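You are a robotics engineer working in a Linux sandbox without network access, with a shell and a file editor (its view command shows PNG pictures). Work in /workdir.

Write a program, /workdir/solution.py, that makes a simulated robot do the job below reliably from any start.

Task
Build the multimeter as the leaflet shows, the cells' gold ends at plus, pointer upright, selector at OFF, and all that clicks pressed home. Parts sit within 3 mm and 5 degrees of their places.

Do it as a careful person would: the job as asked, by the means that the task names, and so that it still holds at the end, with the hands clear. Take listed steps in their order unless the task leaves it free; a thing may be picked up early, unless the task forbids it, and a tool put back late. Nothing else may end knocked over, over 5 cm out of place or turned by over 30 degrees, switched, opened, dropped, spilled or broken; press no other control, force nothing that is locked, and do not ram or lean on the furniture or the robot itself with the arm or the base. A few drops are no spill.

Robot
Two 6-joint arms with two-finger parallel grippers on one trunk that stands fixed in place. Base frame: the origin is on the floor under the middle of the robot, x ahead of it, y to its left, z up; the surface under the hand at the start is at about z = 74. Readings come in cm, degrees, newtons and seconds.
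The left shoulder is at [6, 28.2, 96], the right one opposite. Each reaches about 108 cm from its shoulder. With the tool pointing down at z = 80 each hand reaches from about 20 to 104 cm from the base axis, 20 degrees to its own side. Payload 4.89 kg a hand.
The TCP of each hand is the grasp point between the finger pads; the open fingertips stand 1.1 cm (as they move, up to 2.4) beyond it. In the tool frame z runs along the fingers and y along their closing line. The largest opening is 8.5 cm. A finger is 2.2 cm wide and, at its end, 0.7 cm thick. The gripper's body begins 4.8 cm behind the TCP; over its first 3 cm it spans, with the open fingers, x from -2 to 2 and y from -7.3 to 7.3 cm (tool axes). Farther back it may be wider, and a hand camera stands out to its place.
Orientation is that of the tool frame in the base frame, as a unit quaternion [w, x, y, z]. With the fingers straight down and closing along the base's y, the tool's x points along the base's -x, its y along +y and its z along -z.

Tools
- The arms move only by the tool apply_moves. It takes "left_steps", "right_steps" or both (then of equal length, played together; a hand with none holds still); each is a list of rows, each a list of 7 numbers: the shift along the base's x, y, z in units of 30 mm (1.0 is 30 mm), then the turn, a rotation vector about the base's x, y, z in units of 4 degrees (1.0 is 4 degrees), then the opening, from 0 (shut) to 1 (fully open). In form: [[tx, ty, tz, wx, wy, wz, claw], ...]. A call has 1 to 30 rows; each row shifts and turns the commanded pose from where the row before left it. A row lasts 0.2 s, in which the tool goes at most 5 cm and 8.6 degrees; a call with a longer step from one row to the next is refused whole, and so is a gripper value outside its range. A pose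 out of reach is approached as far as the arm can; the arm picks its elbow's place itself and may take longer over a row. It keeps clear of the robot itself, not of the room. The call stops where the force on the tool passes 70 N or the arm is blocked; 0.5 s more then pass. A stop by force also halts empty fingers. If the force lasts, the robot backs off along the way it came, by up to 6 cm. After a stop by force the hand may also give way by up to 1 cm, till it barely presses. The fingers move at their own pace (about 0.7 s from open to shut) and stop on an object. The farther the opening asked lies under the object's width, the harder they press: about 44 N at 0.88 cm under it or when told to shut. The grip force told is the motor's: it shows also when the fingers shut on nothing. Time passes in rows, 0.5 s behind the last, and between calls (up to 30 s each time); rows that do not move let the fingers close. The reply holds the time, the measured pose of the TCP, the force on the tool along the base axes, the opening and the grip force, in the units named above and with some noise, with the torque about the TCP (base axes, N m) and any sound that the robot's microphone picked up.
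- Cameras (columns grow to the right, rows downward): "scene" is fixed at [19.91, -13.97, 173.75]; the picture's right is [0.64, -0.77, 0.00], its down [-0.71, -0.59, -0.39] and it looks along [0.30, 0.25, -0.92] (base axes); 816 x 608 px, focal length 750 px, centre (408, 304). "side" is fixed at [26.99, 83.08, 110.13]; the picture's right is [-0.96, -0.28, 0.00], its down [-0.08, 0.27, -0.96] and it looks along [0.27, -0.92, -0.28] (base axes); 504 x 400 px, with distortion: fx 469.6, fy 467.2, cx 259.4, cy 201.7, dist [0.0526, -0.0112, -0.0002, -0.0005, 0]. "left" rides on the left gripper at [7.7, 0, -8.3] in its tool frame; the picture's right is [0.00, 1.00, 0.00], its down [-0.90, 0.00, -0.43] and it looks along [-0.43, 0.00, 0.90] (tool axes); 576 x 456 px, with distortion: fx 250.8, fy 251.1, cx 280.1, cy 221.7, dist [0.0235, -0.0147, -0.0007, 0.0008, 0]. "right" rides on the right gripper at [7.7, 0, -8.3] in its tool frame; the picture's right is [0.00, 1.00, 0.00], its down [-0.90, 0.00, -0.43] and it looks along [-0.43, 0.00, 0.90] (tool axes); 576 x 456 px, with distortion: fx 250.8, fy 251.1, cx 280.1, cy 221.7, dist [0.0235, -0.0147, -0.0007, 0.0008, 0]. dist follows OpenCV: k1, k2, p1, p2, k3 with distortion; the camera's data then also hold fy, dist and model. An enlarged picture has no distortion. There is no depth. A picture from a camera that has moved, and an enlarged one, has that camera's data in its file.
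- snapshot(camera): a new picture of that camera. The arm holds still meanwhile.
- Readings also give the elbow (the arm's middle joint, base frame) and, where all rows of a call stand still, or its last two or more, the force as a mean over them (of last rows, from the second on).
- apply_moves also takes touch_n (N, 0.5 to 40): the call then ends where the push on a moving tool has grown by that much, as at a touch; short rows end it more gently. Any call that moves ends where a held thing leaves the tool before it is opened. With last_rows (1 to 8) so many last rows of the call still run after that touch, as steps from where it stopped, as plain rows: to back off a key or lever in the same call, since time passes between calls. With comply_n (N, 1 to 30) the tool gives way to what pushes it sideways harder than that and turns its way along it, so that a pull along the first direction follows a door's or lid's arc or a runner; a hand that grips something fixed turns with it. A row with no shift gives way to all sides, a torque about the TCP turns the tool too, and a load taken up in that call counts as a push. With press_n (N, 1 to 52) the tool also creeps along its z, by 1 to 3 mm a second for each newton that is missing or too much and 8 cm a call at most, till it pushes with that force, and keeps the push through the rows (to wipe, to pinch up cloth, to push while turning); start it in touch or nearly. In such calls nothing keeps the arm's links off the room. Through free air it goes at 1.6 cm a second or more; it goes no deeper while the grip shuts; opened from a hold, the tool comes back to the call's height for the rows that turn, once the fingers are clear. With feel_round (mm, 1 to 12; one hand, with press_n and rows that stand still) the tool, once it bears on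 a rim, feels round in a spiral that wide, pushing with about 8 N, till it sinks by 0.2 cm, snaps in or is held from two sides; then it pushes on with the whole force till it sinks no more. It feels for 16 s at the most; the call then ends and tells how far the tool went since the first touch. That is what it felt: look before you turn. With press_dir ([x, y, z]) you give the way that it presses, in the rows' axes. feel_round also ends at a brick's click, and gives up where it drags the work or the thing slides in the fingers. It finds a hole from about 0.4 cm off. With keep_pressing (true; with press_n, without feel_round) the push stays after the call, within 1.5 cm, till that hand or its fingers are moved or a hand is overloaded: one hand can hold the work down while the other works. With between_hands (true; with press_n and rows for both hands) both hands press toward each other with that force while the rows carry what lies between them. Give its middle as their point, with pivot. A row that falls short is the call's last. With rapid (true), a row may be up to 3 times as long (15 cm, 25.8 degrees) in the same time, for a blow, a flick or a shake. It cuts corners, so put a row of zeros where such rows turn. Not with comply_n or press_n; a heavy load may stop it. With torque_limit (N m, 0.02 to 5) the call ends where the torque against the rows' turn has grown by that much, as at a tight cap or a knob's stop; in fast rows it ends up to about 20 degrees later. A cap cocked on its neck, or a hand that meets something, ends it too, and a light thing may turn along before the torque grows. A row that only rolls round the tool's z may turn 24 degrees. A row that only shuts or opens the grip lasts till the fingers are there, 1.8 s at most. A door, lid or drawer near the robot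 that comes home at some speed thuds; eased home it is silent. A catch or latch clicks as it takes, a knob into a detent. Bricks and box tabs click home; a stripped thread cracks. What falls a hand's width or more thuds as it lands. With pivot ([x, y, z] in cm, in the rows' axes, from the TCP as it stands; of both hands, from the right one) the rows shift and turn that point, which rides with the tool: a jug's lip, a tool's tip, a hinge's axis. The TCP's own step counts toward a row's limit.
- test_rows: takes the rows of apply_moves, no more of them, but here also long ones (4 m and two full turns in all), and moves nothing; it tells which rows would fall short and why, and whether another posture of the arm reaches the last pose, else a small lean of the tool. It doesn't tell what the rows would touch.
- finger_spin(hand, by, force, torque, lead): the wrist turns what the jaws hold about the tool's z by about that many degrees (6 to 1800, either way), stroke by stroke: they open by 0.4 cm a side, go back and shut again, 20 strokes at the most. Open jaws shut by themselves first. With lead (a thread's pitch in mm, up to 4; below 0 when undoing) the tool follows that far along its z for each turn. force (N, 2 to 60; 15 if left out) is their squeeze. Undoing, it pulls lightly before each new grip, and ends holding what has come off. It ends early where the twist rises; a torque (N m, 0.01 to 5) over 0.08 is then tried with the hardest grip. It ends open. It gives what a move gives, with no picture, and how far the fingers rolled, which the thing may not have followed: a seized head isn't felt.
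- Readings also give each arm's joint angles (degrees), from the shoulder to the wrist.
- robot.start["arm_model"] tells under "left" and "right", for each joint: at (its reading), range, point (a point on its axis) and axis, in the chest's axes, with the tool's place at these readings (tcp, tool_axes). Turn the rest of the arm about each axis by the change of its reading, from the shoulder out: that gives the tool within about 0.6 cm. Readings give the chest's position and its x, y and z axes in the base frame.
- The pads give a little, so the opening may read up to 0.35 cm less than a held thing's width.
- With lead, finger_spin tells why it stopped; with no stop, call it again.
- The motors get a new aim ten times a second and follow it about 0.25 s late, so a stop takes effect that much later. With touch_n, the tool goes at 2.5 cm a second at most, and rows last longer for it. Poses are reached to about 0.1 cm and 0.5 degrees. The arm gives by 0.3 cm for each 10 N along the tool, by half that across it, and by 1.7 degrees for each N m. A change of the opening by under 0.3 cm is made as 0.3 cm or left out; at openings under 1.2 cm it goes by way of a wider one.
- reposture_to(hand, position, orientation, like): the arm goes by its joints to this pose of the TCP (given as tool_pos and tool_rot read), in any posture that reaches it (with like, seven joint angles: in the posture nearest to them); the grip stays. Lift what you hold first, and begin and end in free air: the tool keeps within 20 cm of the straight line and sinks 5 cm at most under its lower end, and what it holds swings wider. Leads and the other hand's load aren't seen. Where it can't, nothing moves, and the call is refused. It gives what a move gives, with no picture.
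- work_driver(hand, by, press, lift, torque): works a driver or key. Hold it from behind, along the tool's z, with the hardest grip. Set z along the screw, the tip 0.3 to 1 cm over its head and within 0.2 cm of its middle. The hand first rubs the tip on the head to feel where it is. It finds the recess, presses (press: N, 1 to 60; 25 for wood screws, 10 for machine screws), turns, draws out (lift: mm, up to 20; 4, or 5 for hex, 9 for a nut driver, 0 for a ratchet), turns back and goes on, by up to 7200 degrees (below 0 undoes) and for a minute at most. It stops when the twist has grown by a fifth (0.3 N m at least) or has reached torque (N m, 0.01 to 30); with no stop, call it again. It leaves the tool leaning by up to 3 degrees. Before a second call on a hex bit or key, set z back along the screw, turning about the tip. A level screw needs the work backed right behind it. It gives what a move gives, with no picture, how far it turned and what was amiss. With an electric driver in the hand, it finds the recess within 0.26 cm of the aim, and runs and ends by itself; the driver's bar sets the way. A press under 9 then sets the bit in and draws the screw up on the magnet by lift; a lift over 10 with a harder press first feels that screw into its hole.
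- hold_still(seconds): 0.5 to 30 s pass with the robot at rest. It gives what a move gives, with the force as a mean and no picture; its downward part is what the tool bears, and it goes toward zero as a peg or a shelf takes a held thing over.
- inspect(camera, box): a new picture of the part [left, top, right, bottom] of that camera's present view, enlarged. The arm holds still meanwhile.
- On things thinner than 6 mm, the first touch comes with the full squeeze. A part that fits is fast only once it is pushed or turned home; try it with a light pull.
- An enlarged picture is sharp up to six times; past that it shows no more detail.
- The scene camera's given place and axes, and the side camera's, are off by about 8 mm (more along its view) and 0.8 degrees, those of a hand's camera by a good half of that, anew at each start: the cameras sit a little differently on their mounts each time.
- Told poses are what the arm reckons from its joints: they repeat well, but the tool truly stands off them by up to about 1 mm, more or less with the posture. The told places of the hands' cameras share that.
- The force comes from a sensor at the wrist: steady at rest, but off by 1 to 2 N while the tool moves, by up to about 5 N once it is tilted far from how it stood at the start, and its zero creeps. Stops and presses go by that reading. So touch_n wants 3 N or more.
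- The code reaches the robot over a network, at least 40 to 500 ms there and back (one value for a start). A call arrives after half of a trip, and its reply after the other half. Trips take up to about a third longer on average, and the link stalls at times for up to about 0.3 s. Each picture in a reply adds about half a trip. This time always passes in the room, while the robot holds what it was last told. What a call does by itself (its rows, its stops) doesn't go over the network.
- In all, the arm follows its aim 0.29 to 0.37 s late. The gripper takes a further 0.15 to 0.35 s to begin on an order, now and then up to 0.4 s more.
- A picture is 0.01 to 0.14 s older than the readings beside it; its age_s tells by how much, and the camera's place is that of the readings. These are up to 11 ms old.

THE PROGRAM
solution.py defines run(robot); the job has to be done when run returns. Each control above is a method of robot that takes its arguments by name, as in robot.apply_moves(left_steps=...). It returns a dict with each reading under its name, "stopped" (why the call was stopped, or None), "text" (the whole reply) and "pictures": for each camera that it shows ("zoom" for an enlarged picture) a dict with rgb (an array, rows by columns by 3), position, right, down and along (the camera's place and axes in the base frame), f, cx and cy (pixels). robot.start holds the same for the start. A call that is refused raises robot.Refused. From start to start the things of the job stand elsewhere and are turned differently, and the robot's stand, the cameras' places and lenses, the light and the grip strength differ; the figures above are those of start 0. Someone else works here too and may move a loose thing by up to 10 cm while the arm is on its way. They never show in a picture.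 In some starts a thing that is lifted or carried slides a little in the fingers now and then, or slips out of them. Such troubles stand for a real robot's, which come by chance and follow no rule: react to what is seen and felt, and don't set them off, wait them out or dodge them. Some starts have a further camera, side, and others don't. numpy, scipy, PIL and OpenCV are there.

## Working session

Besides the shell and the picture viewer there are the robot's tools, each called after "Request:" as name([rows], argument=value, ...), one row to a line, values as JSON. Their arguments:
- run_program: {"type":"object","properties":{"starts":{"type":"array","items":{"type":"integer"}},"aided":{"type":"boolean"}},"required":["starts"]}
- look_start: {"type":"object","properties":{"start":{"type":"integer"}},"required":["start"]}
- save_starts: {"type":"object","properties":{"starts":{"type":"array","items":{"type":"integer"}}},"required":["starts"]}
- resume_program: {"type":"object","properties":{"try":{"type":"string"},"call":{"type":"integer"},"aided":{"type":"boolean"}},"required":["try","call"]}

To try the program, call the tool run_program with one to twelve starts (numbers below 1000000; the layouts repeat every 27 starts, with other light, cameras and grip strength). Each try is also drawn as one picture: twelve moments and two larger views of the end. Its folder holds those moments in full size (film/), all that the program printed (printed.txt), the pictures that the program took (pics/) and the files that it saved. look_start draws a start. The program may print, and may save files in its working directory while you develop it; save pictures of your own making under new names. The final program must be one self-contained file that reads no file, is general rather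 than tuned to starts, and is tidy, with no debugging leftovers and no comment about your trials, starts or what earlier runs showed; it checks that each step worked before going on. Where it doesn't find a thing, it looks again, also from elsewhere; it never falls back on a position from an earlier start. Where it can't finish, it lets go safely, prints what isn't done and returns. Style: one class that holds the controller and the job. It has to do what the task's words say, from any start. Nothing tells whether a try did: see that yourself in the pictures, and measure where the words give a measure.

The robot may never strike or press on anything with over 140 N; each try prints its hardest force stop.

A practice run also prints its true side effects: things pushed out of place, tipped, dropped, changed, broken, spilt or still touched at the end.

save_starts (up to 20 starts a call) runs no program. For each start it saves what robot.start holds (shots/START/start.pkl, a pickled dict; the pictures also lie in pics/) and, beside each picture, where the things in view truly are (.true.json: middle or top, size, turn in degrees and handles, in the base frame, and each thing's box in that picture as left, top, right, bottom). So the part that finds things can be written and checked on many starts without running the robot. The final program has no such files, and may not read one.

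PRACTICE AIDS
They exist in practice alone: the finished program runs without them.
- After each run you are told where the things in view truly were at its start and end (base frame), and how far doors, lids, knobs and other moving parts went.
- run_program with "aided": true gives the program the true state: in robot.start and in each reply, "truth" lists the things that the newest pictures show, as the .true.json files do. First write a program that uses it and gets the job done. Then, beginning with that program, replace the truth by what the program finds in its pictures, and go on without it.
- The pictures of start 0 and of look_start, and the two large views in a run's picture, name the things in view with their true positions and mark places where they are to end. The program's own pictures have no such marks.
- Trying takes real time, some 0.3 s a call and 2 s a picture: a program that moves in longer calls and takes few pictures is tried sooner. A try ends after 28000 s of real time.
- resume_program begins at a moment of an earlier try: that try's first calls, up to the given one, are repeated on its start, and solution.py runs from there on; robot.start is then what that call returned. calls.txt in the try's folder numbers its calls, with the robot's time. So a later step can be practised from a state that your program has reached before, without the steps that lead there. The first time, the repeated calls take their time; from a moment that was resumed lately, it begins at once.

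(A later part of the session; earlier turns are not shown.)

```bash
cd /workdir; sed -n 1,420p src/f_job.py
```

```text
# ---------------------------------------------------------------- the job

def seat(place, entry, engaged, top, straddle=0.0, closing=Y, axes=np.eye(3), clicks=True):
    """A part's place in the case. It first meets the meter at the height entry over that, and has
    found its way in below the height engaged. It is pressed at top, the fingers apart by straddle."""
    return Record(pose=frame(place, axes), entry=entry, engaged=engaged, top=np.add(place, top),
                  straddle=straddle, closing=closing, clicks=clicks)


ALONG_X = turn(Y, 90)
# The leaflet's steps, in order.
SEATS = dict(
    first_cell=seat((-2.68, -6.85, 1.42), 1.3, 0.6, (0, 0, 0.72), axes=ALONG_X),
    second_cell=seat((2.72, -6.85, 1.42), 1.3, 0.6, (0, 0, 0.72), axes=ALONG_X),
    movement=seat((0, 4.6, 0.4), 0.55, 0.4, (0, 0, 1.6), 1.3, X),
    battery=seat((0, -4.5, 0.4), 0.65, 0.45, (0, 0, 2.6), clicks=False),
    board=seat((0, 0, 1.2), 0.75, 0.52, (-0.3, 0, 0.31), 1.3),
    trimmer=seat((2.7, 0, 1.5), 0.4, 0.28, (0, 0, 2.98)),
    buzzer=seat((-3.1, -1.0, 1.5), 0.4, 0.28, (0, 0, 1.4)),
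    fuse=seat((-3.45, 1.2, 2.2), 0.4, 0.5, (0, 0, 0.28), axes=ALONG_X),
    rotor=seat((-0.3, 0, 1.5), 3.0, 2.5, (0, 0, 1.2), 1.3, clicks=False),
    scale=seat((0, 5.6, 2.2), 0.9, 0.45, (0, 0.7, 0.25), clicks=False),
    pointer=seat((0, 4.2, 2.45), 0.65, 0.45, (0, 0, 0.9)),
    panel=seat((0, 0, 0.4), 4.1, 0.4, (0, 0, 3.2), 2.0),
    window=seat((0, 5.6, 0.4), 3.3, 0.4, (0, 0, 4.35)),
    cover=seat((0, -5.6, 0.4), 3.3, 0.4, (0, 0, 4.3)),
    red_jack=seat((4.6, 1.3, 2.9), 0.7, 0.5, (0, 0, 1.9)),
    black_jack=seat((4.6, -1.3, 2.9), 0.7, 0.5, (0, 0, 1.9)),
    wheel=seat((2.7, 0, 3.6), 0.9, 0.6, (0, 0, 1.4)),
    selector=seat((-0.3, 0, 3.6), 0.9, 0.6, (0, 0, 2.12)))
SIDES = ('left', 'right')
TABLE_HEIGHT = 74
# A fit with more merit than this is worth believing.
LIKELY = 0.45


def other(side):
    return SIDES[side == 'left']


def rows_along(start, poses, opening, pace, twist=8):
    """Rows that lead through the poses, each of so many cm and degrees at the most."""
    rows = []
    for pose in poses:
        shift, spin = pose[:3, 3] - start[:3, 3], rotation_vector(pose[:3, :3] @ start[:3, :3].T)
        count = int(np.ceil(max(np.linalg.norm(shift) / pace, np.linalg.norm(spin) / twist, 0.1)))
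        rows += [np.r_[shift / 3 / count, spin / 4 / count, opening].tolist()] * count
        start = pose
    return rows


def camera_pose(picture):
    axes = np.array([picture[key] for key in ('right', 'down', 'along')]).T
    return frame(picture['position'], Rotation.from_matrix(axes).as_matrix())


def over(point, height, yaw=0):
    """The pose of a downward tool whose camera stands this high over the point."""
    axes = turn(Z, yaw) @ DOWN
    return frame(point + height * Z - axes @ CAMERA, axes)


def upright(pose, height):
    return frame((*pose[:2, 3], height), swing(pose[:3, 2], Z) @ pose[:3, :3])


def nearest_equivalent(kind, goal, pose):
    """Of the poses that are as good as the goal, the one closest to the given pose."""
    goals = goal @ symmetries(kind)
    goal = goals[np.argmax(np.sum(goals[:, :3, :3] * pose[:3, :3], (1, 2)))]
    if FOLDS.get(kind, 1) > 4:
        return shifted(turned(pose, swing(pose[:3, 2], goal[:3, 2]), pose[:3, 3]), (goal - pose)[:3, 3])
    return goal


def drawn_back(tool, width, kind, pose):
    """The tool moved up, with the pads sliding past the part, till the fingertips are clear of it."""
    way = Z - tool[2, 1] * tool[:3, 1]
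    rise = carry(pose, SHAPES[kind].skin)[:, 2].max() + 1.7 - carry(tool, tip_reach(width) * Z)[2]
    return shifted(tool, rise / way[2] * way)


class MeterBuilder:
    """Finds the kit's parts with the hand cameras and fits them one by one. While one hand sets a
    part in, the other one looks on from the side. A step that goes wrong raises a RuntimeError."""

    def __init__(self, robot):
        self.robot, self.readings = robot, robot.start
        self.hands = {}
        for side in SIDES:
            picture = robot.start['pictures'][side]
            self.hands[side] = Record(
                chain=arm_chain(robot.start, side), camera=inverse(self.tool(side)) @ camera_pose(picture),
                mount=np.eye(4), focal=picture['f'], centre=np.array([picture['cx'], picture['cy']]),
                size=np.array(picture['rgb'].shape[1::-1]), tint=None, opening=1.0, load=None, tried=[])
        self.bench = self.leaflet = self.brink = None
        self.models, self.parts, self.seated = dict(SHAPES), {}, {}
        self.clicked, self.presses, self.trouble = False, 0, None

    # ------------------------------------------------------------ readings and what is known of the room

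    def tool(self, side):
        return tool_pose(self.readings, side)

    def width(self, side):
        return float(np.clip(self.readings[side + '_width'], 0, FULL_WIDTH))

    def gripping(self, side):
        return self.readings[side + '_finger_force'] > 6

    def held_pose(self, side):
        return self.tool(side) @ inverse(self.hands[side].load.hold)

    def arm(self, side):
        chain = self.hands[side].chain
        return posture(chain, np.array(self.readings[side + '_joint angles'])[chain.real])

    def gripper(self, side):
        return placed(stack(gripper_solids(self.width(side))), self.tool(side))

    def arm_solids(self, side):
        return whole_arm(Record(points=self.arm(side).points, tool=self.tool(side)), self.width(side))

    def solids(self, *without):
        return joined([room_solids(self.bench, self.leaflet, self.brink)] + [
            placed(self.models[kind].solids, pose) for kind, pose in self.parts.items() if kind not in without])

    def middle(self, kind):
        return carry(self.parts[kind], self.models[kind].middle)

    def side_of(self, point):
        return SIDES[int(carry(inverse(self.bench), point)[0] > 0)]

    def seat_of(self, kind):
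        return self.parts['case'] @ SEATS[kind].pose

    def misfit(self, kind, pose):
        """How far a part with this pose is from sitting in its place."""
        goal = nearest_equivalent(kind, self.seat_of(kind), pose)
        shift, spin = (pose - goal)[:3, 3], rotation_vector(pose[:3, :3] @ goal[:3, :3].T)
        return Record(aside=np.linalg.norm(shift[:2]), height=shift[2], lean=np.linalg.norm(spin[:2]), yaw=abs(spin[2]))

    # ------------------------------------------------------------ moving

    def play(self, rows, **options):
        """Plays rows for one or both hands. Tells why the robot stopped early, if it did."""
        length = max(len(some) for some in rows.values())
        steps = {side + '_steps': some + [[0.0] * 6 + some[-1][6:]] * (length - len(some)) for side, some in rows.items()}
        for first in range(0, length, 30):
            self.readings = self.robot.apply_moves(**{key: some[first:first + 30] for key, some in steps.items()}, **options)
            for sound in re.findall('snap|click|pop', ' '.join(re.findall('heard.*', self.readings['text']))):
                self.clicked = sound != 'pop'
            if any(self.hands[side].load and not self.gripping(side) for side in rows):
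                raise RuntimeError('the part left the fingers')
            if 'out of reach' in self.readings['text']:
                raise RuntimeError('a pose was out of reach')
            if self.readings['stopped']:
                return self.readings['stopped']
        return None

    def follow(self, paths, pace=4.5):
        stop = self.play({side: rows_along(self.tool(side), poses, self.hands[side].opening, pace)
                          for side, poses in paths.items()})
        if stop:
            raise RuntimeError(stop)

    def rise(self, side, height):
        self.follow({side: [shifted(self.tool(side), height * Z)]}, 0.6)

    def back_off(self, side, goal):
        """Draws an empty hand away from a part. That can pass for a lost hold, which stops the first call."""
        if self.play({side: rows_along(self.tool(side), [goal], self.hands[side].opening, 0.6)}):
            self.follow({side: [goal]}, 0.6)

    def stay(self, side, rows=1, **options):
        return self.play({side: [[0] * 6 + [self.hands[side].opening]] * rows}, **options)

    def set_width(self, side, width):
        self.hands[side].opening = float(np.clip(width / FULL_WIDTH, 0, 1))
        if self.stay(side) and self.stay(side):
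            raise RuntimeError('the hand presses on something')

    def push(self, side, force, **options):
        self.stay(side, 5, press_n=force, press_dir=[0, 0, -1], **options)

    def ease(self, side):
        """Takes back what the arm has given way under a push."""
        for _ in range(2):
            force = self.readings[side + '_contact_force'][2]
            if force > 5:
                self.play({side: rows_along(np.eye(4), [frame(0.028 * force * Z)], self.hands[side].opening, 0.5)})

    def lower(self, side, goal, gentle=0.0):
        """Goes straight down to the goal, the last stretch slowly, and tells how far short it stopped.
        Only a second stop at the same place shows for sure that something is in the way."""
        opening, short = self.hands[side].opening, np.inf
        while True:
            back = (self.tool(side) - goal)[:3, 3]
            brink = shifted(goal, unit(back) * min(gentle, np.linalg.norm(back)))
            rows = rows_along(self.tool(side), [brink], opening, 0.5) + rows_along(brink, [goal], opening, 0.1)
            if not self.play({side: rows}, touch_n=5):
                return 0.0
            before, short = short, (self.tool(side) - goal)[2, 3]
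            if before - short < 0.08:
                return short

    def route(self, side, goal):
        """The lowest free way to the goal: up, across and down."""
        hand, start, here = self.hands[side], self.tool(side), self.arm(side)
        there = posture_for(hand.chain, goal)
        if there is None:
            return None
        count = 2 + int(max(np.linalg.norm((goal - start)[:2, 3]) / 3, np.abs(there.angles - here.angles).max() / 15))
        shares = np.linspace(0, 1, count)
        headings = [posture(hand.chain, here.angles + share * (there.angles - here.angles)).tool[:3, :3] for share in shares]
        headings[0], headings[-1] = start[:3, :3], goal[:3, :3]
        partner = self.arm_solids(other(side))
        solids = joined([self.solids(hand.load and hand.load.kind), partner])
        solids, width = chosen(solids, ~solids.flat), (self.width(side) + hand.opening * FULL_WIDTH) / 2
        cargo = carry(inverse(hand.load.hold), SHAPES[hand.load.kind].skin[::3]) if hand.load else np.zeros((1, 3))

        def free(poses, solids):
            arm = here
            for pose in poses:
                arm = posture_for(hand.chain, pose, arm.angles)
                if not arm or clearance(arm, width, 0, solids, 0.9) < 0 or gaps(solids, carry(pose, cargo)).min() < 0.9:
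                    return False
            return True

        for rise in (0, 1, 2, 3.5, 5.5, 8, 12, 17, 23):
            height = max(start[2, 3], goal[2, 3]) + rise
            across = [frame((*(start + share * (goal - start))[:2, 3], height), axes) for share, axes in zip(shares, headings)]
            legs = [[shifted(end, lift * Z) for lift in np.arange(4, height - end[2, 3], 4)] for end in (start, goal)]
            if free(across, solids) and all(free(leg, partner) for leg in legs):
                return across[:1] + across + across[-1:] + [goal]
        return None

    def in_reach(self, side, path):
        rows = rows_along(self.tool(side), path[::-1 - len(path) // 30][::-1], self.hands[side].opening, 400, 181)
        return 'short' not in self.robot.test_rows(**{side + '_steps': rows})['text']

    def travel(self, side, goals):
        """Moves a hand to the first of the goals to which there is a free way, and tells which that is."""
        for goal in goals:
            path = self.route(side, goal)
            if path and self.in_reach(side, path):
                self.follow({side: path}, 2.0 if self.hands[side].load else 4.5)
                return goal
            self.hands[side].tried += [goal] * 6
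        raise RuntimeError(f'no free way for the {side} hand')

    def parking_places(self, side):
        return [frame(carry(self.bench, (x * PAIR[side == 'right'], -5, z)), DOWN) for x, z in ((39, 30), (33, 38))]

    def park(self, side):
        places = self.parking_places(side)
        if all(np.linalg.norm((self.tool(side) - place)[:3, 3]) > 2 for place in places):
            self.travel(side, places)

    # ------------------------------------------------------------ looking

    def picture(self, side, corners):
        hand = self.hands[side]
        shot = self.robot.inspect(camera=side, box=[int(round(v)) for v in corners])['pictures']['zoom']
        view = Record(side=side, pose=camera_pose(shot) @ hand.mount, focal=shot['f'], centre=np.array([shot['cx'], shot['cy']]),
                      image=cv2.GaussianBlur(shot['rgb'].astype('f4'), (0, 0), 0.8),
                      hand=joined([self.gripper(side), self.arm_solids(other(side))]))
        if hand.tint is not None:
            view.white = mat_colour(view, hand.tint)
        return view

    def look(self, side, point, half):
        """An enlarged picture that shows about so far on each side of the point."""
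        hand = self.hands[side]
        whole = Record(pose=self.tool(side) @ hand.camera @ hand.mount, focal=hand.focal, centre=hand.centre)
        depth = (point - whole.pose[:3, 3]) @ whole.pose[:3, 2]
        extent = hand.size / 2 * np.clip(half * hand.focal / depth / (hand.size[1] / 2), 1 / 6, 0.99)
        middle = np.clip(pixels(whole, point), extent, hand.size - extent)
        return self.picture(side, [*(middle - extent), *(middle + extent)])

    def look_twice(self, kind, half):
        """Pictures of a part's place from straight above and from the side where most of it shows."""
        point, skin = self.middle(kind), carry(self.parts[kind], self.models[kind].skin[::5])
        side, screens = self.side_of(point), nearby(self.solids(kind), point, half + 6)
        self.park(other(side))
        self.hands[side].opening = 1.0

        def hidden(shift):
            eye = point + shift + 20 * Z
            end_on = abs(shift @ self.parts[kind][:3, 2]) > 7.5
            return round(8 * np.mean(depths(screens, eye, skin + 0.2 * Z - eye).min(0) < 1)), not end_on

        outward = PAIR[side == 'left'] * Y
        self.travel(side, [over(point + shift, 20) for shift in sorted((12 * outward, -12 * outward, -11 * X), key=hidden)])
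        aslant = self.look(side, point, half)
        self.travel(side, [over(point, height, yaw) for height in (20, 25) for yaw in (0, 50, -50)])
        return [self.look(side, point, half), aslant]

    def survey(self, height=33, yaw=75):
        """Pictures of the whole bench from above, half of them with the hands turned round."""
        views = []
        for x, y, way in ((-28, -13, -1), (-9, -13, -1), (-9, 5, 1), (-28, 5, 1)):
            paths = {}
            for side, beside in zip(SIDES, (0, 37)):
                goal = over(carry(self.bench, (x + beside, y, 0)), height, way * yaw)
                turning = np.trace(goal[:3, :3] @ self.tool(side)[:3, :3].T) < 1
                paths[side] = [frame((goal + self.tool(side))[:3, 3] / 2, DOWN)] * bool(turning) + [goal]
            self.follow(paths)
            views += [self.picture(side, (148, 0, 412, 208)) for side in SIDES]
        return views

    # ------------------------------------------------------------ getting to know the bench

    def remount(self, side, offset, views):
        """Corrects a camera's mount, also in the views that were taken with it."""
        self.hands[side].mount = self.hands[side].mount @ offset
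        for view in views:
            if view.side == side:
                view.pose = view.pose @ offset

    def calibrate(self):
        """Finds how each camera sits, from the finger pads, and then the mat and the leaflet."""
        self.follow({side: [shifted(self.tool(side), (116 - self.tool(side)[2, 3]) * Z), frame((44, y, 118), DOWN)]
                     for side, y in zip(SIDES, (22, -22))})
        pad_views = {side: [] for side in SIDES}
        for opening, corners in ((0.3, (205, 225, 355, 343)), (1.0, (140, 215, 420, 390))):
            self.play({side: [[0] * 6 + [opening]] for side in SIDES})
            for side in SIDES:
                view = self.picture(side, corners)
                view.marks = [body(shape(pad_solids(self.width(side)), 0.1), self.tool(side))]
                pad_views[side].append(view)
        for side in SIDES:
            self.remount(side, mount_from_pads(pad_views[side]), pad_views[side])
        views = [self.picture(side, (60, 0, 500, 340)) for side in SIDES]
        self.bench = find_mat(views)
        self.leaflet = find_border(views, self.bench, (14, 24), lambda logs: logs.min(-1))
        for view in views:
            self.hands[view.side].tint = mat_tint([view], self.bench)
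        return pad_views['left'] + pad_views['right']

    def identify(self, views, groups):
        """Finds those parts of these groups whose places aren't known."""
        for kinds in groups:
            models = {kind: self.models[kind] for kind in kinds if kind not in [*self.parts, *self.seated]}
            for kind, fit in tell_apart(models, views, self.bench, self.solids()).items() if models else ():
                self.parts[kind] = fit.pose
                if kind == 'case' and not self.seated:
                    self.parts[kind] = max((fit.pose, fit.pose @ frame(axes=turn(Z, 180))), key=lambda pose: lettering(pose, views))

    def feel_mat(self, side, clutter):
        """The height of the mat, felt with the fingertips at a bare spot."""
        spot = free_spot(self.bench, joined([self.solids(), clutter]), carry(self.bench, (20 * PAIR[side == 'right'], -5, 0)))
        self.hands[side].opening = 0.15
        self.travel(side, [frame(spot + 5 * Z, DOWN)])
        self.lower(side, frame(spot + (tip_reach(self.width(side)) - 0.8) * Z, DOWN), 1.6)
        height = self.tool(side)[2, 3] - tip_reach(self.width(side))
        self.park(side)
        return height

    def tune(self, views):
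        """Refines the cameras' mounts together with the bench and the large parts."""
        bodies = [body(self.models[kind], pose, ((0.5, 0.5, 0.1), (0.3, 0.3, 3))) for kind, pose in self.parts.items()]
        bodies.append(body(SHAPES['bench'], self.bench, ((0.5, 0.5, 0.002), (0.01, 0.01, 1))))
        rigs = {side: rig([view for view in views if view.side == side], (0.3, 0.6)) for side in SIDES}
        adjust(bodies, list(rigs.values()), (0.8, 0.6, 0.5, 0.4, 0.3, 0.2) + FINE)
        self.bench = upright(bodies[-1].pose, self.bench[2, 3])
        self.parts = {kind: thing.pose for kind, thing in zip(self.parts, bodies)}
        for side in SIDES:
            self.remount(side, rigs[side].offset, views)

    def order_cells(self):
        """The cell nearer the table's edge goes in first, before it can roll off."""
        cells = [kind for kind in self.parts if kind.endswith('cell')]
        poses = sorted((self.parts[kind] for kind in cells), key=lambda pose: (inverse(self.bench) @ pose)[1, 3])
        self.parts.update(zip(sorted(cells), poses))

    def get_ready(self):
        pad_views = self.calibrate()
        views = self.survey()
        bench = body(SHAPES['bench'], self.bench, ((1, 1, 0.05), (0.05, 0.05, 2)))
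        adjust([bench], [rig(views)], (0.8, 0.5, 0.3, 0.2))
        self.bench = bench.pose
        self.brink = find_border(views, self.bench, (-26, -20), lambda logs: logs[..., 1] - logs[..., 0])
        self.identify(views, LOOKALIKES[:4])
        clutter = unexplained(views, self.bench, self.solids())
        self.park('right')
        heights = [self.feel_mat(side, clutter) for side in SIDES]
        self.bench = upright(self.bench, np.mean(heights) if np.ptp(heights) < 0.2 else min(heights))
        if 'case' in self.parts:
            self.parts['case'] = upright(self.parts['case'], self.bench[2, 3])
        self.tune(views + pad_views)
        self.identify(views, LOOKALIKES)
        self.order_cells()

    # ------------------------------------------------------------ finding a part

    def take_stock(self, height, yaw):
        """Surveys the bench anew, and seeks all that is no longer where it was. Gives the pictures."""
        for side in SIDES:
            self.hands[side].opening = 1.0
            self.park(side)
        views = self.survey(height, yaw)
        for kind, pose in list(self.parts.items()):
            fit = rate(self.models[kind], pose, views, self.solids(kind))
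            if fit.merit < 0.55:
                del self.parts[kind]
            elif np.linalg.norm(middle_of(fit) - self.middle(kind)) > 0.2:
                self.parts[kind] = fit.pose
        self.identify(views, LOOKALIKES)
        return views

    def look_closely(self, kind, slack):
        """Seeks a part within so far of its supposed place, and gives the best fit. If what lies there
        is plainly another part, it is noted as that."""
        model = self.models[kind]
        views = self.look_twice(kind, model.radius + 3 + slack)
        fit = examine(model, RESTS[kind], self.parts[kind], views, self.solids(kind), slack)
        for rival in next((kinds for kinds in CONFUSABLE if kind in kinds and fit.merit < 0.8), ()):
```

```bash
cd /workdir; sed -n 420,771p src/f_job.py
```

```text
        for rival in next((kinds for kinds in CONFUSABLE if kind in kinds and fit.merit < 0.8), ()):
            if rival != kind and rival not in self.seated:
                better = examine(SHAPES[rival], RESTS[rival], fit.pose, views, self.solids(kind, rival), 0.5)
                if better.merit > max(fit.merit + 0.1, 0.6) and overlap(fit, better):
                    self.parts[rival] = better.pose
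                    del self.parts[kind]
                    return better
        if fit.merit > LIKELY:
            self.parts[kind] = fit.pose
        return fit

    def refit_neighbours(self, kind, views):
        point, reach = self.middle(kind), self.models[kind].radius + 2.5
        for name, pose in self.parts.items():
            if name not in (kind, 'case') and len(nearby(placed(self.models[name].solids, pose), point, reach).half):
                fit = body(self.models[name], pose, ((0.2, 0.2, 0.05), (0.1, 0.1, 2)))
                adjust([fit], [rig(views)], (0.2,) + FINE, nearby(self.solids(name), point, reach + 6))
                if fit.match > 0.5 and fit.count > 60:
                    self.parts[name] = fit.pose

    def confirm(self, kind, pose, needed):
        """Close pictures that show a part at or near this pose, with so good a match. If there are none,
        its place counts as unknown."""
        self.parts[kind] = pose
        for slack in (0.5, 4, 0.5):
            fit = self.look_closely(kind, slack)
            if kind not in self.parts or slack > 1 and fit.merit < LIKELY:
                break
            if slack < 1 and fit.merit > LIKELY and fit.match > needed:
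                self.refit_neighbours(kind, fit.views)
                return fit.views
        self.parts.pop(kind, None)
        return None

    def locate(self, kind):
        """Makes sure of a part's pose, searching ever more widely for it. Gives close pictures of it."""
        former = [self.parts[kind]] if kind in self.parts else []

        def candidates():
            yield from ((pose, 0.7) for pose in former)
            for height, yaw, needed in ((33, 75, 0.6), (40, 105, 0.5)):
                survey = self.take_stock(height, yaw)
                if kind in self.parts:
                    yield self.parts[kind], needed
                yield from ((pose, needed) for pose in former + leads(kind, survey, self.bench, self.solids(kind)))

        for pose, needed in candidates():
            views = 'case' in self.parts and self.confirm(kind, pose, needed)
            if views:
                return views
        raise RuntimeError('the part was not found')

    # ------------------------------------------------------------ taking a part and putting it down

    def worker(self, side, solids):
        """What a plan for this hand has to mind, the other arm in its parking place included."""
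        hand, partner = self.hands[side], posture_for(self.hands[other(side)].chain, self.parking_places(other(side))[0])
        return Record(chain=hand.chain, tried=hand.tried,
                      solids=joined([solids, whole_arm(partner or self.arm(other(side)), FULL_WIDTH)]))

    def plan(self, kind):
        """A transfer that brings the part to its seat or, failing that, to where it lies more handily, or None."""
        model, pose, goal = SHAPES[kind], self.parts[kind], self.seat_of(kind)
        solids = obstacles(self.solids(kind))
        workers = {side: self.worker(side, solids) for side in SIDES}
        up, pinned = goal[2, :3], kind.endswith('jack')
        tilt = min(angle_between(same[2, :3], up) for same in pose @ symmetries(kind))

        def seats(_):
            lifts = [lift for lift in (0, 0.15, 0.3) if lift < SEATS[kind].entry - 0.15]
            poses = np.array([shifted(same, lift * Z) for lift in lifts for same in goal @ symmetries(kind)])
            return poses, np.repeat(2 * np.array(lifts), len(poses) // len(lifts)), 2.0

        def rests(grasp):
            closing, stand = grasp.axes[:, 1], swing(up, Z)
            ways = [(stand @ turn(closing, a), 0.012 * abs(a)) for a in (0, -12, 12, -24, 24) if not pinned]
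            ways += [(stand @ turn(closing, a), 1.5 if tilt > 110 or pinned else 3.0) for a in (-105, -90, 90, 105) if tilt > 55 or pinned]
            ways += [(swing(pose[2, :3], Z), 3.0)]
            poses = np.array([rests_at(model, spot, axes) for axes, _ in ways]).reshape(-1, 4, 4)
            awkward = 0.15 * (1 - poses[:, :3, :3] @ up @ unit(carry(self.bench, -12 * Y) - spot + X / 100))
            drop = (poses[:, 2, :3] @ skin_of(model.bulk, 0.3).T).min(1) + poses[:, 2, 3] - spot[2]
            return poses, np.repeat([cost for _, cost in ways], len(poses) // len(ways)) + awkward + 2.5 * drop - 0.1, 1.0

        spot = free_spot(self.bench, solids, self.middle(kind))
        direct = (tilt < 55 or pinned) and plan_transfer(kind, pose, seats, solids, workers, 8)
        detour = plan_transfer(kind, pose, rests, solids, workers, direct.cost - 2.2 if direct else 8)
        return (detour or direct) and Record(**vars(detour or direct), final=not detour)

    def drag(self, kind):
        """Draws a part out of a place where it can't be gripped."""
        side = self.side_of(self.middle(kind))
        path = plan_drag(SHAPES[kind], self.parts[kind], self.worker(side, obstacles(self.solids(kind))), self.bench)
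        if path is None:
            raise RuntimeError('no grip was found')
        self.park(other(side))
        self.set_width(side, 0)
        self.travel(side, [drawn_back(path[0], 0, kind, self.parts[kind])])
        if self.lower(side, shifted(path[0], -0.3 * Z), 0.8) < 0.7:
            shift = (path[-1] - path[0])[:3, 3]
            self.play({side: rows_along(np.eye(4), [frame(shift)], 0, 0.25)}, press_n=5, press_dir=[0, 0, -1])
            self.parts[kind] = shifted(self.parts[kind], 0.7 * shift)
        self.back_off(side, shifted(self.tool(side), 4 * Z))

    def pick(self, kind, plan, views):
        side, model, hand = plan.side, SHAPES[kind], self.hands[plan.side]
        screens = nearby(obstacles(self.solids(kind)), self.middle(kind), model.radius + 16)
        spare = next((spare for spare in (0.6, 0.45, 0.3)
                      if clearance(plan.take.arm, plan.width, spare, screens) > min(plan.take.gap, 0.25) - 0.05), SPARE)
        hand.tried += [plan.take.arm.tool, plan.put.arm.tool]
        self.park(other(side))
        hand.opening = (plan.width + 2 * spare) / FULL_WIDTH
        self.travel(side, [drawn_back(plan.take.part @ plan.hold, plan.width, kind, plan.take.part)])
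        view = self.look(side, self.middle(kind), model.radius + 1.5)
        thing, still_there = (body(model, plan.take.part, ((0.2, 0.2, 0.1), (1, 1, 5))) for _ in range(2))
        adjust([still_there], [rig([view])], FINE, screens)
        if still_there.count > 25 and still_there.match < 0.3:
            raise RuntimeError('the part is not where it was')
        adjust([thing], [rig([view])] + [rig([earlier], (0.03, 0.1)) for earlier in views], FINE, screens)
        self.parts[kind], goal = thing.pose, thing.pose @ plan.hold
        self.follow({side: [drawn_back(goal, plan.width, kind, thing.pose)]})
        if self.lower(side, shifted(goal, -0.08 * Z), 0.6) > 0.26:
            raise RuntimeError('something is in the way of the fingers')
        self.set_width(side, plan.width - 0.4)
        if not self.gripping(side) or abs(self.width(side) - plan.width + 0.05) > 0.3:
            raise RuntimeError('the fingers did not close on the part')
        missed = (inverse(goal) @ self.tool(side))[:3, 3] * (1, 0, 1)
        hand.load = Record(kind=kind, hold=plan.hold @ frame(missed), width=plan.width, origin=thing.pose)
        self.rise(side, 2.0)

    def release(self, side):
        """Opens the fingers a little and draws them up."""
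        hand, load = self.hands[side], self.hands[side].load
        self.parts[load.kind], hand.load = self.held_pose(side), None
        self.set_width(side, load.width + 2 * SPARE)
        self.back_off(side, drawn_back(self.tool(side), load.width, load.kind, self.parts[load.kind]))

    def put_down(self, side, pose):
        goal = pose @ self.hands[side].load.hold
        self.travel(side, [shifted(goal, 2 * Z)])
        self.lower(side, shifted(goal, -0.1 * Z), 0.6)
        self.release(side)

    # ------------------------------------------------------------ setting a part in

    def watch(self, side, kind, pose):
        """Brings the free hand to where its camera sees a part with this pose from another direction."""
        model, helper = SHAPES[kind], other(side)
        point, outward = carry(pose, model.middle), PAIR[helper == 'left']
        first = unit(carry(self.tool(side), CAMERA) - point)
        screens = joined([self.solids(kind), self.arm_solids(side)])
        screens = chosen(screens, ~screens.flat)

        def worth(way):
            eye = Record(pose=frame(point + 33 * way, swing(Z, -way)), focal=1, centre=np.full(2, 50), image=np.zeros((99, 99)))
            shown = len(outline(model, pose, eye, screens).points) / len(model.edges.core)
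            return (shown + 0.02) * np.linalg.norm(np.cross(way, first))

        def stances():
            ways = [turn(Z, bearing * outward) @ turn(Y, -slope) @ X for bearing in range(20, 141, 15) for slope in (28, 40, 55)]
            for way, roll in itertools.product(sorted(ways, key=worth, reverse=True), (0, 60, -60, 110, -110)):
                sideways = unit(np.cross(Z, way))
                axes = np.array([np.cross(sideways, -way), sideways, -way]).T @ turn(Z, roll)
                arm = posture_for(self.hands[helper].chain, frame(point + 33 * way - axes @ CAMERA, axes))
                if arm and clearance(arm, FULL_WIDTH, 0, screens, 2.5) > 1.5:
                    yield arm.tool

        self.hands[helper].opening = 1.0
        self.travel(helper, stances())

    def sight(self, side, kind, thing):
        """Fits a part and the meter to both hands' pictures, in the frame of the working hand's camera."""
        views = [self.look(hand, middle_of(thing), thing.model.radius + 2.5) for hand in (side, other(side))]
        meter = body(self.models['case'], upright(self.parts['case'], self.bench[2, 3]), ((0.3, 0.3, 0.05), (0.1, 0.1, 1)))
        meter, thing = fit_together(meter, thing, views)
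        if meter.match < 0.45:
            del self.parts['case']
            raise RuntimeError('the case is not where it was')
        self.parts['case'] = meter.pose
        if thing.match < 0.25:
            raise RuntimeError('the part is not where it should be')
        return thing.pose, views

    def align(self, side, height):
        """Brings the held part right over its seat, at this height. The arm rounds off very short
        steps, so each correction comes with a hop."""
        load = self.hands[side].load
        for _ in range(4):
            tool, model = self.tool(side), SHAPES[load.kind]
            pose = self.sight(side, load.kind, body(model, self.held_pose(side), ((0.2, 0.1, 0.2), (1.5, 6, 1.5)), tool[:3, :3]))[0]
            load.hold = inverse(pose) @ tool
            goal = nearest_equivalent(load.kind, self.seat_of(load.kind), pose)
            self.follow({side: [shifted(goal, (height + hop) * Z) @ load.hold for hop in (0.5, 0)]}, 1.0)
            if np.linalg.norm((carry(goal, model.skin) - carry(pose, model.skin))[:, :2], axis=1).max() < 0.1:
                break
        return goal

    def insert(self, kind, plan):
        """Sets the held part into its seat and lets go. Gives pictures of how it then sits."""
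        side, load, place = plan.side, self.hands[plan.side].load, SEATS[kind]
        goal = nearest_equivalent(kind, self.seat_of(kind), plan.put.part)
        lift = (plan.put.part - goal)[2, 3]
        self.travel(side, [shifted(goal, (place.entry + 2.2) * Z) @ load.hold])
        if self.lower(side, shifted(goal, (place.entry + 0.6) * Z) @ load.hold):
            self.rise(side, 0.6)
        self.watch(side, kind, self.held_pose(side))
        for attempt in range(4):
            goal = self.align(side, place.entry + 0.3)
            if self.lower(side, shifted(goal, (lift - 0.1) * Z) @ load.hold, min(place.entry + 0.3, 1.2)) > 0.3:
                self.push(side, 10, **(dict(feel_round=1 + attempt) if attempt else {}))
                self.ease(side)
            height = self.misfit(kind, self.held_pose(side)).height
            if height < max(place.engaged, lift + 0.1):
                break
            self.rise(side, place.entry + 0.5 - height)
        else:
            raise RuntimeError('the part does not go in')
        self.release(side)
        return self.check(side, kind)

    def check(self, side, kind):
        """Sees how the part under the hand sits now, and gives the pictures."""
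        self.parts[kind], views = self.sight(side, kind, body(SHAPES[kind], self.parts[kind], (0.3, 5)))
        return views

    def engaged(self, kind):
        off = self.misfit(kind, self.parts[kind])
        indicates = kind in ('pointer', 'selector')
        return off.aside < 0.3 and off.height < SEATS[kind].engaged + 0.15 and off.lean < 15 and off.yaw < (3 if indicates else 10)

    def poise(self, kind, side):
        """Brings the fingertips over the point where the part is pressed. Gives the pose in which they touch it."""
        place, case = SEATS[kind], self.parts['case']
        peak = max(carry(self.parts[name], self.models[name].skin)[:, 2].max() for name in (kind, 'case'))
        spot = carry(case, place.top)
        headings = [upright(case, 0)[:3, :3] @ swing(Y, place.closing) @ turn(Z, yaw) @ DOWN for yaw in (0, 180)]
        headings.sort(key=lambda axes: -np.sum(axes * self.tool(side)[:3, :3]))
        self.set_width(side, place.straddle)
        above = self.travel(side, [frame((*spot[:2], peak + 1.3 + tip_reach(place.straddle)), axes) for axes in headings])
        return shifted(above, (spot[2] - peak - 1.3) * Z)

    def attend(self, kind):
        """Brings one hand over a part in its seat and the other to watch. Tells which is over it."""
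        side = self.side_of(self.middle(kind))
        self.park(other(side))
        self.poise(kind, side)
        self.watch(side, kind, self.parts[kind])
        return side

    def press_home(self, kind, side):
        """Presses on the part with the fingertips, ever harder till it has clicked, and looks at it."""
        touch, above = self.poise(kind, side), self.tool(side)
        self.lower(side, shifted(touch, -0.4 * Z), 1.0)
        for force in (16, 25, 33, 40, 46, 52) if SEATS[kind].clicks else (10,):
            self.push(side, force)
            if self.clicked:
                break
        self.ease(side)
        if (self.tool(side) - touch)[2, 3] < 0.1:
            self.parts[kind] = nearest_equivalent(kind, self.seat_of(kind), self.parts[kind])
        self.back_off(side, above)
        self.set_width(side, 5)
        self.presses += 1
        self.check(side, kind)

    def home(self, kind):
        """Whether the part sits as it should. One that stays silent under the hardest press is pressed thrice."""
        low = self.engaged(kind) and self.misfit(kind, self.parts[kind]).height < (0.25 if self.presses else 0.1)
        return low and (not SEATS[kind].clicks or self.presses >= (1 if self.clicked else 3))

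    # ------------------------------------------------------------ the steps

    def fit(self, kind):
        """Finds a part, turns it the right way up, sets it in and presses it home."""
        views, side = self.locate(kind), None
        for _ in range(6):
            if self.engaged(kind):
                break
            plan = self.plan(kind)
            self.clicked, self.presses = False, 0
            if not plan:
                self.drag(kind)
            else:
                self.pick(kind, plan, views)
                if plan.final:
                    views, side = self.insert(kind, plan), plan.side
                    continue
                self.put_down(plan.side, plan.put.part)
            views, side = self.locate(kind), None
        if self.engaged(kind) and not self.home(kind):
            self.press_home(kind, side or self.attend(kind))
        if not self.home(kind):
            raise RuntimeError('the part does not go home')

    def take_over(self, kind):
        """From now on the part counts as a piece of the meter."""
        pose = inverse(self.parts['case']) @ self.parts.pop(kind)
        self.seated[kind] = SEATS[kind].pose if SEATS[kind].clicks else pose
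        self.models['case'] = merged([(self.models['case'], np.eye(4)), (SHAPES[kind], self.seated[kind])])
        self.clicked, self.presses = False, 0
        for hand in self.hands.values():
            hand.tried = []

    def let_go(self, side):
        """After a mishap: puts back what the hand still holds, and lifts the hand clear."""
        hand, load = self.hands[side], self.hands[side].load
        if load and self.gripping(side):
            self.rise(side, 3.5)
            self.park(other(side))
            self.put_down(side, load.origin)
        elif load:
            self.parts[load.kind] = resting(SHAPES[load.kind], self.held_pose(side), self.solids(load.kind))
            hand.load = None
        elif self.gripping(side):
            self.set_width(side, self.width(side) + 2 * SPARE)
        if self.tool(side)[2, 3] < TABLE_HEIGHT + 13:
            self.rise(side, 4.0)

    def clear_hands(self):
        for side in sorted(SIDES, key=lambda side: not self.hands[side].load):
            self.let_go(side)

    def succeeds(self, step, tries):
        """Tries a step, clearing the hands before each new try."""
        for attempt in range(tries):
            try:
                if attempt:
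                    self.clear_hands()
                step()
                return True
            except (RuntimeError, ValueError, self.robot.Refused) as trouble:
                self.trouble = trouble
        return False

    def withdraw(self):
        self.clear_hands()
        for side in SIDES:
            self.park(side)

    def build(self):
        if self.succeeds(self.get_ready, 2):
            for kind in SEATS:
                if not self.succeeds(functools.partial(self.fit, kind), 10):
                    break
                self.take_over(kind)
        if len(self.seated) < len(SEATS):
            print(f'Not done, because {self.trouble}:', ', '.join(kind for kind in SEATS if kind not in self.seated))
        if self.bench is not None:
            self.succeeds(self.withdraw, 3)


def run(robot):
    MeterBuilder(robot).build()
```

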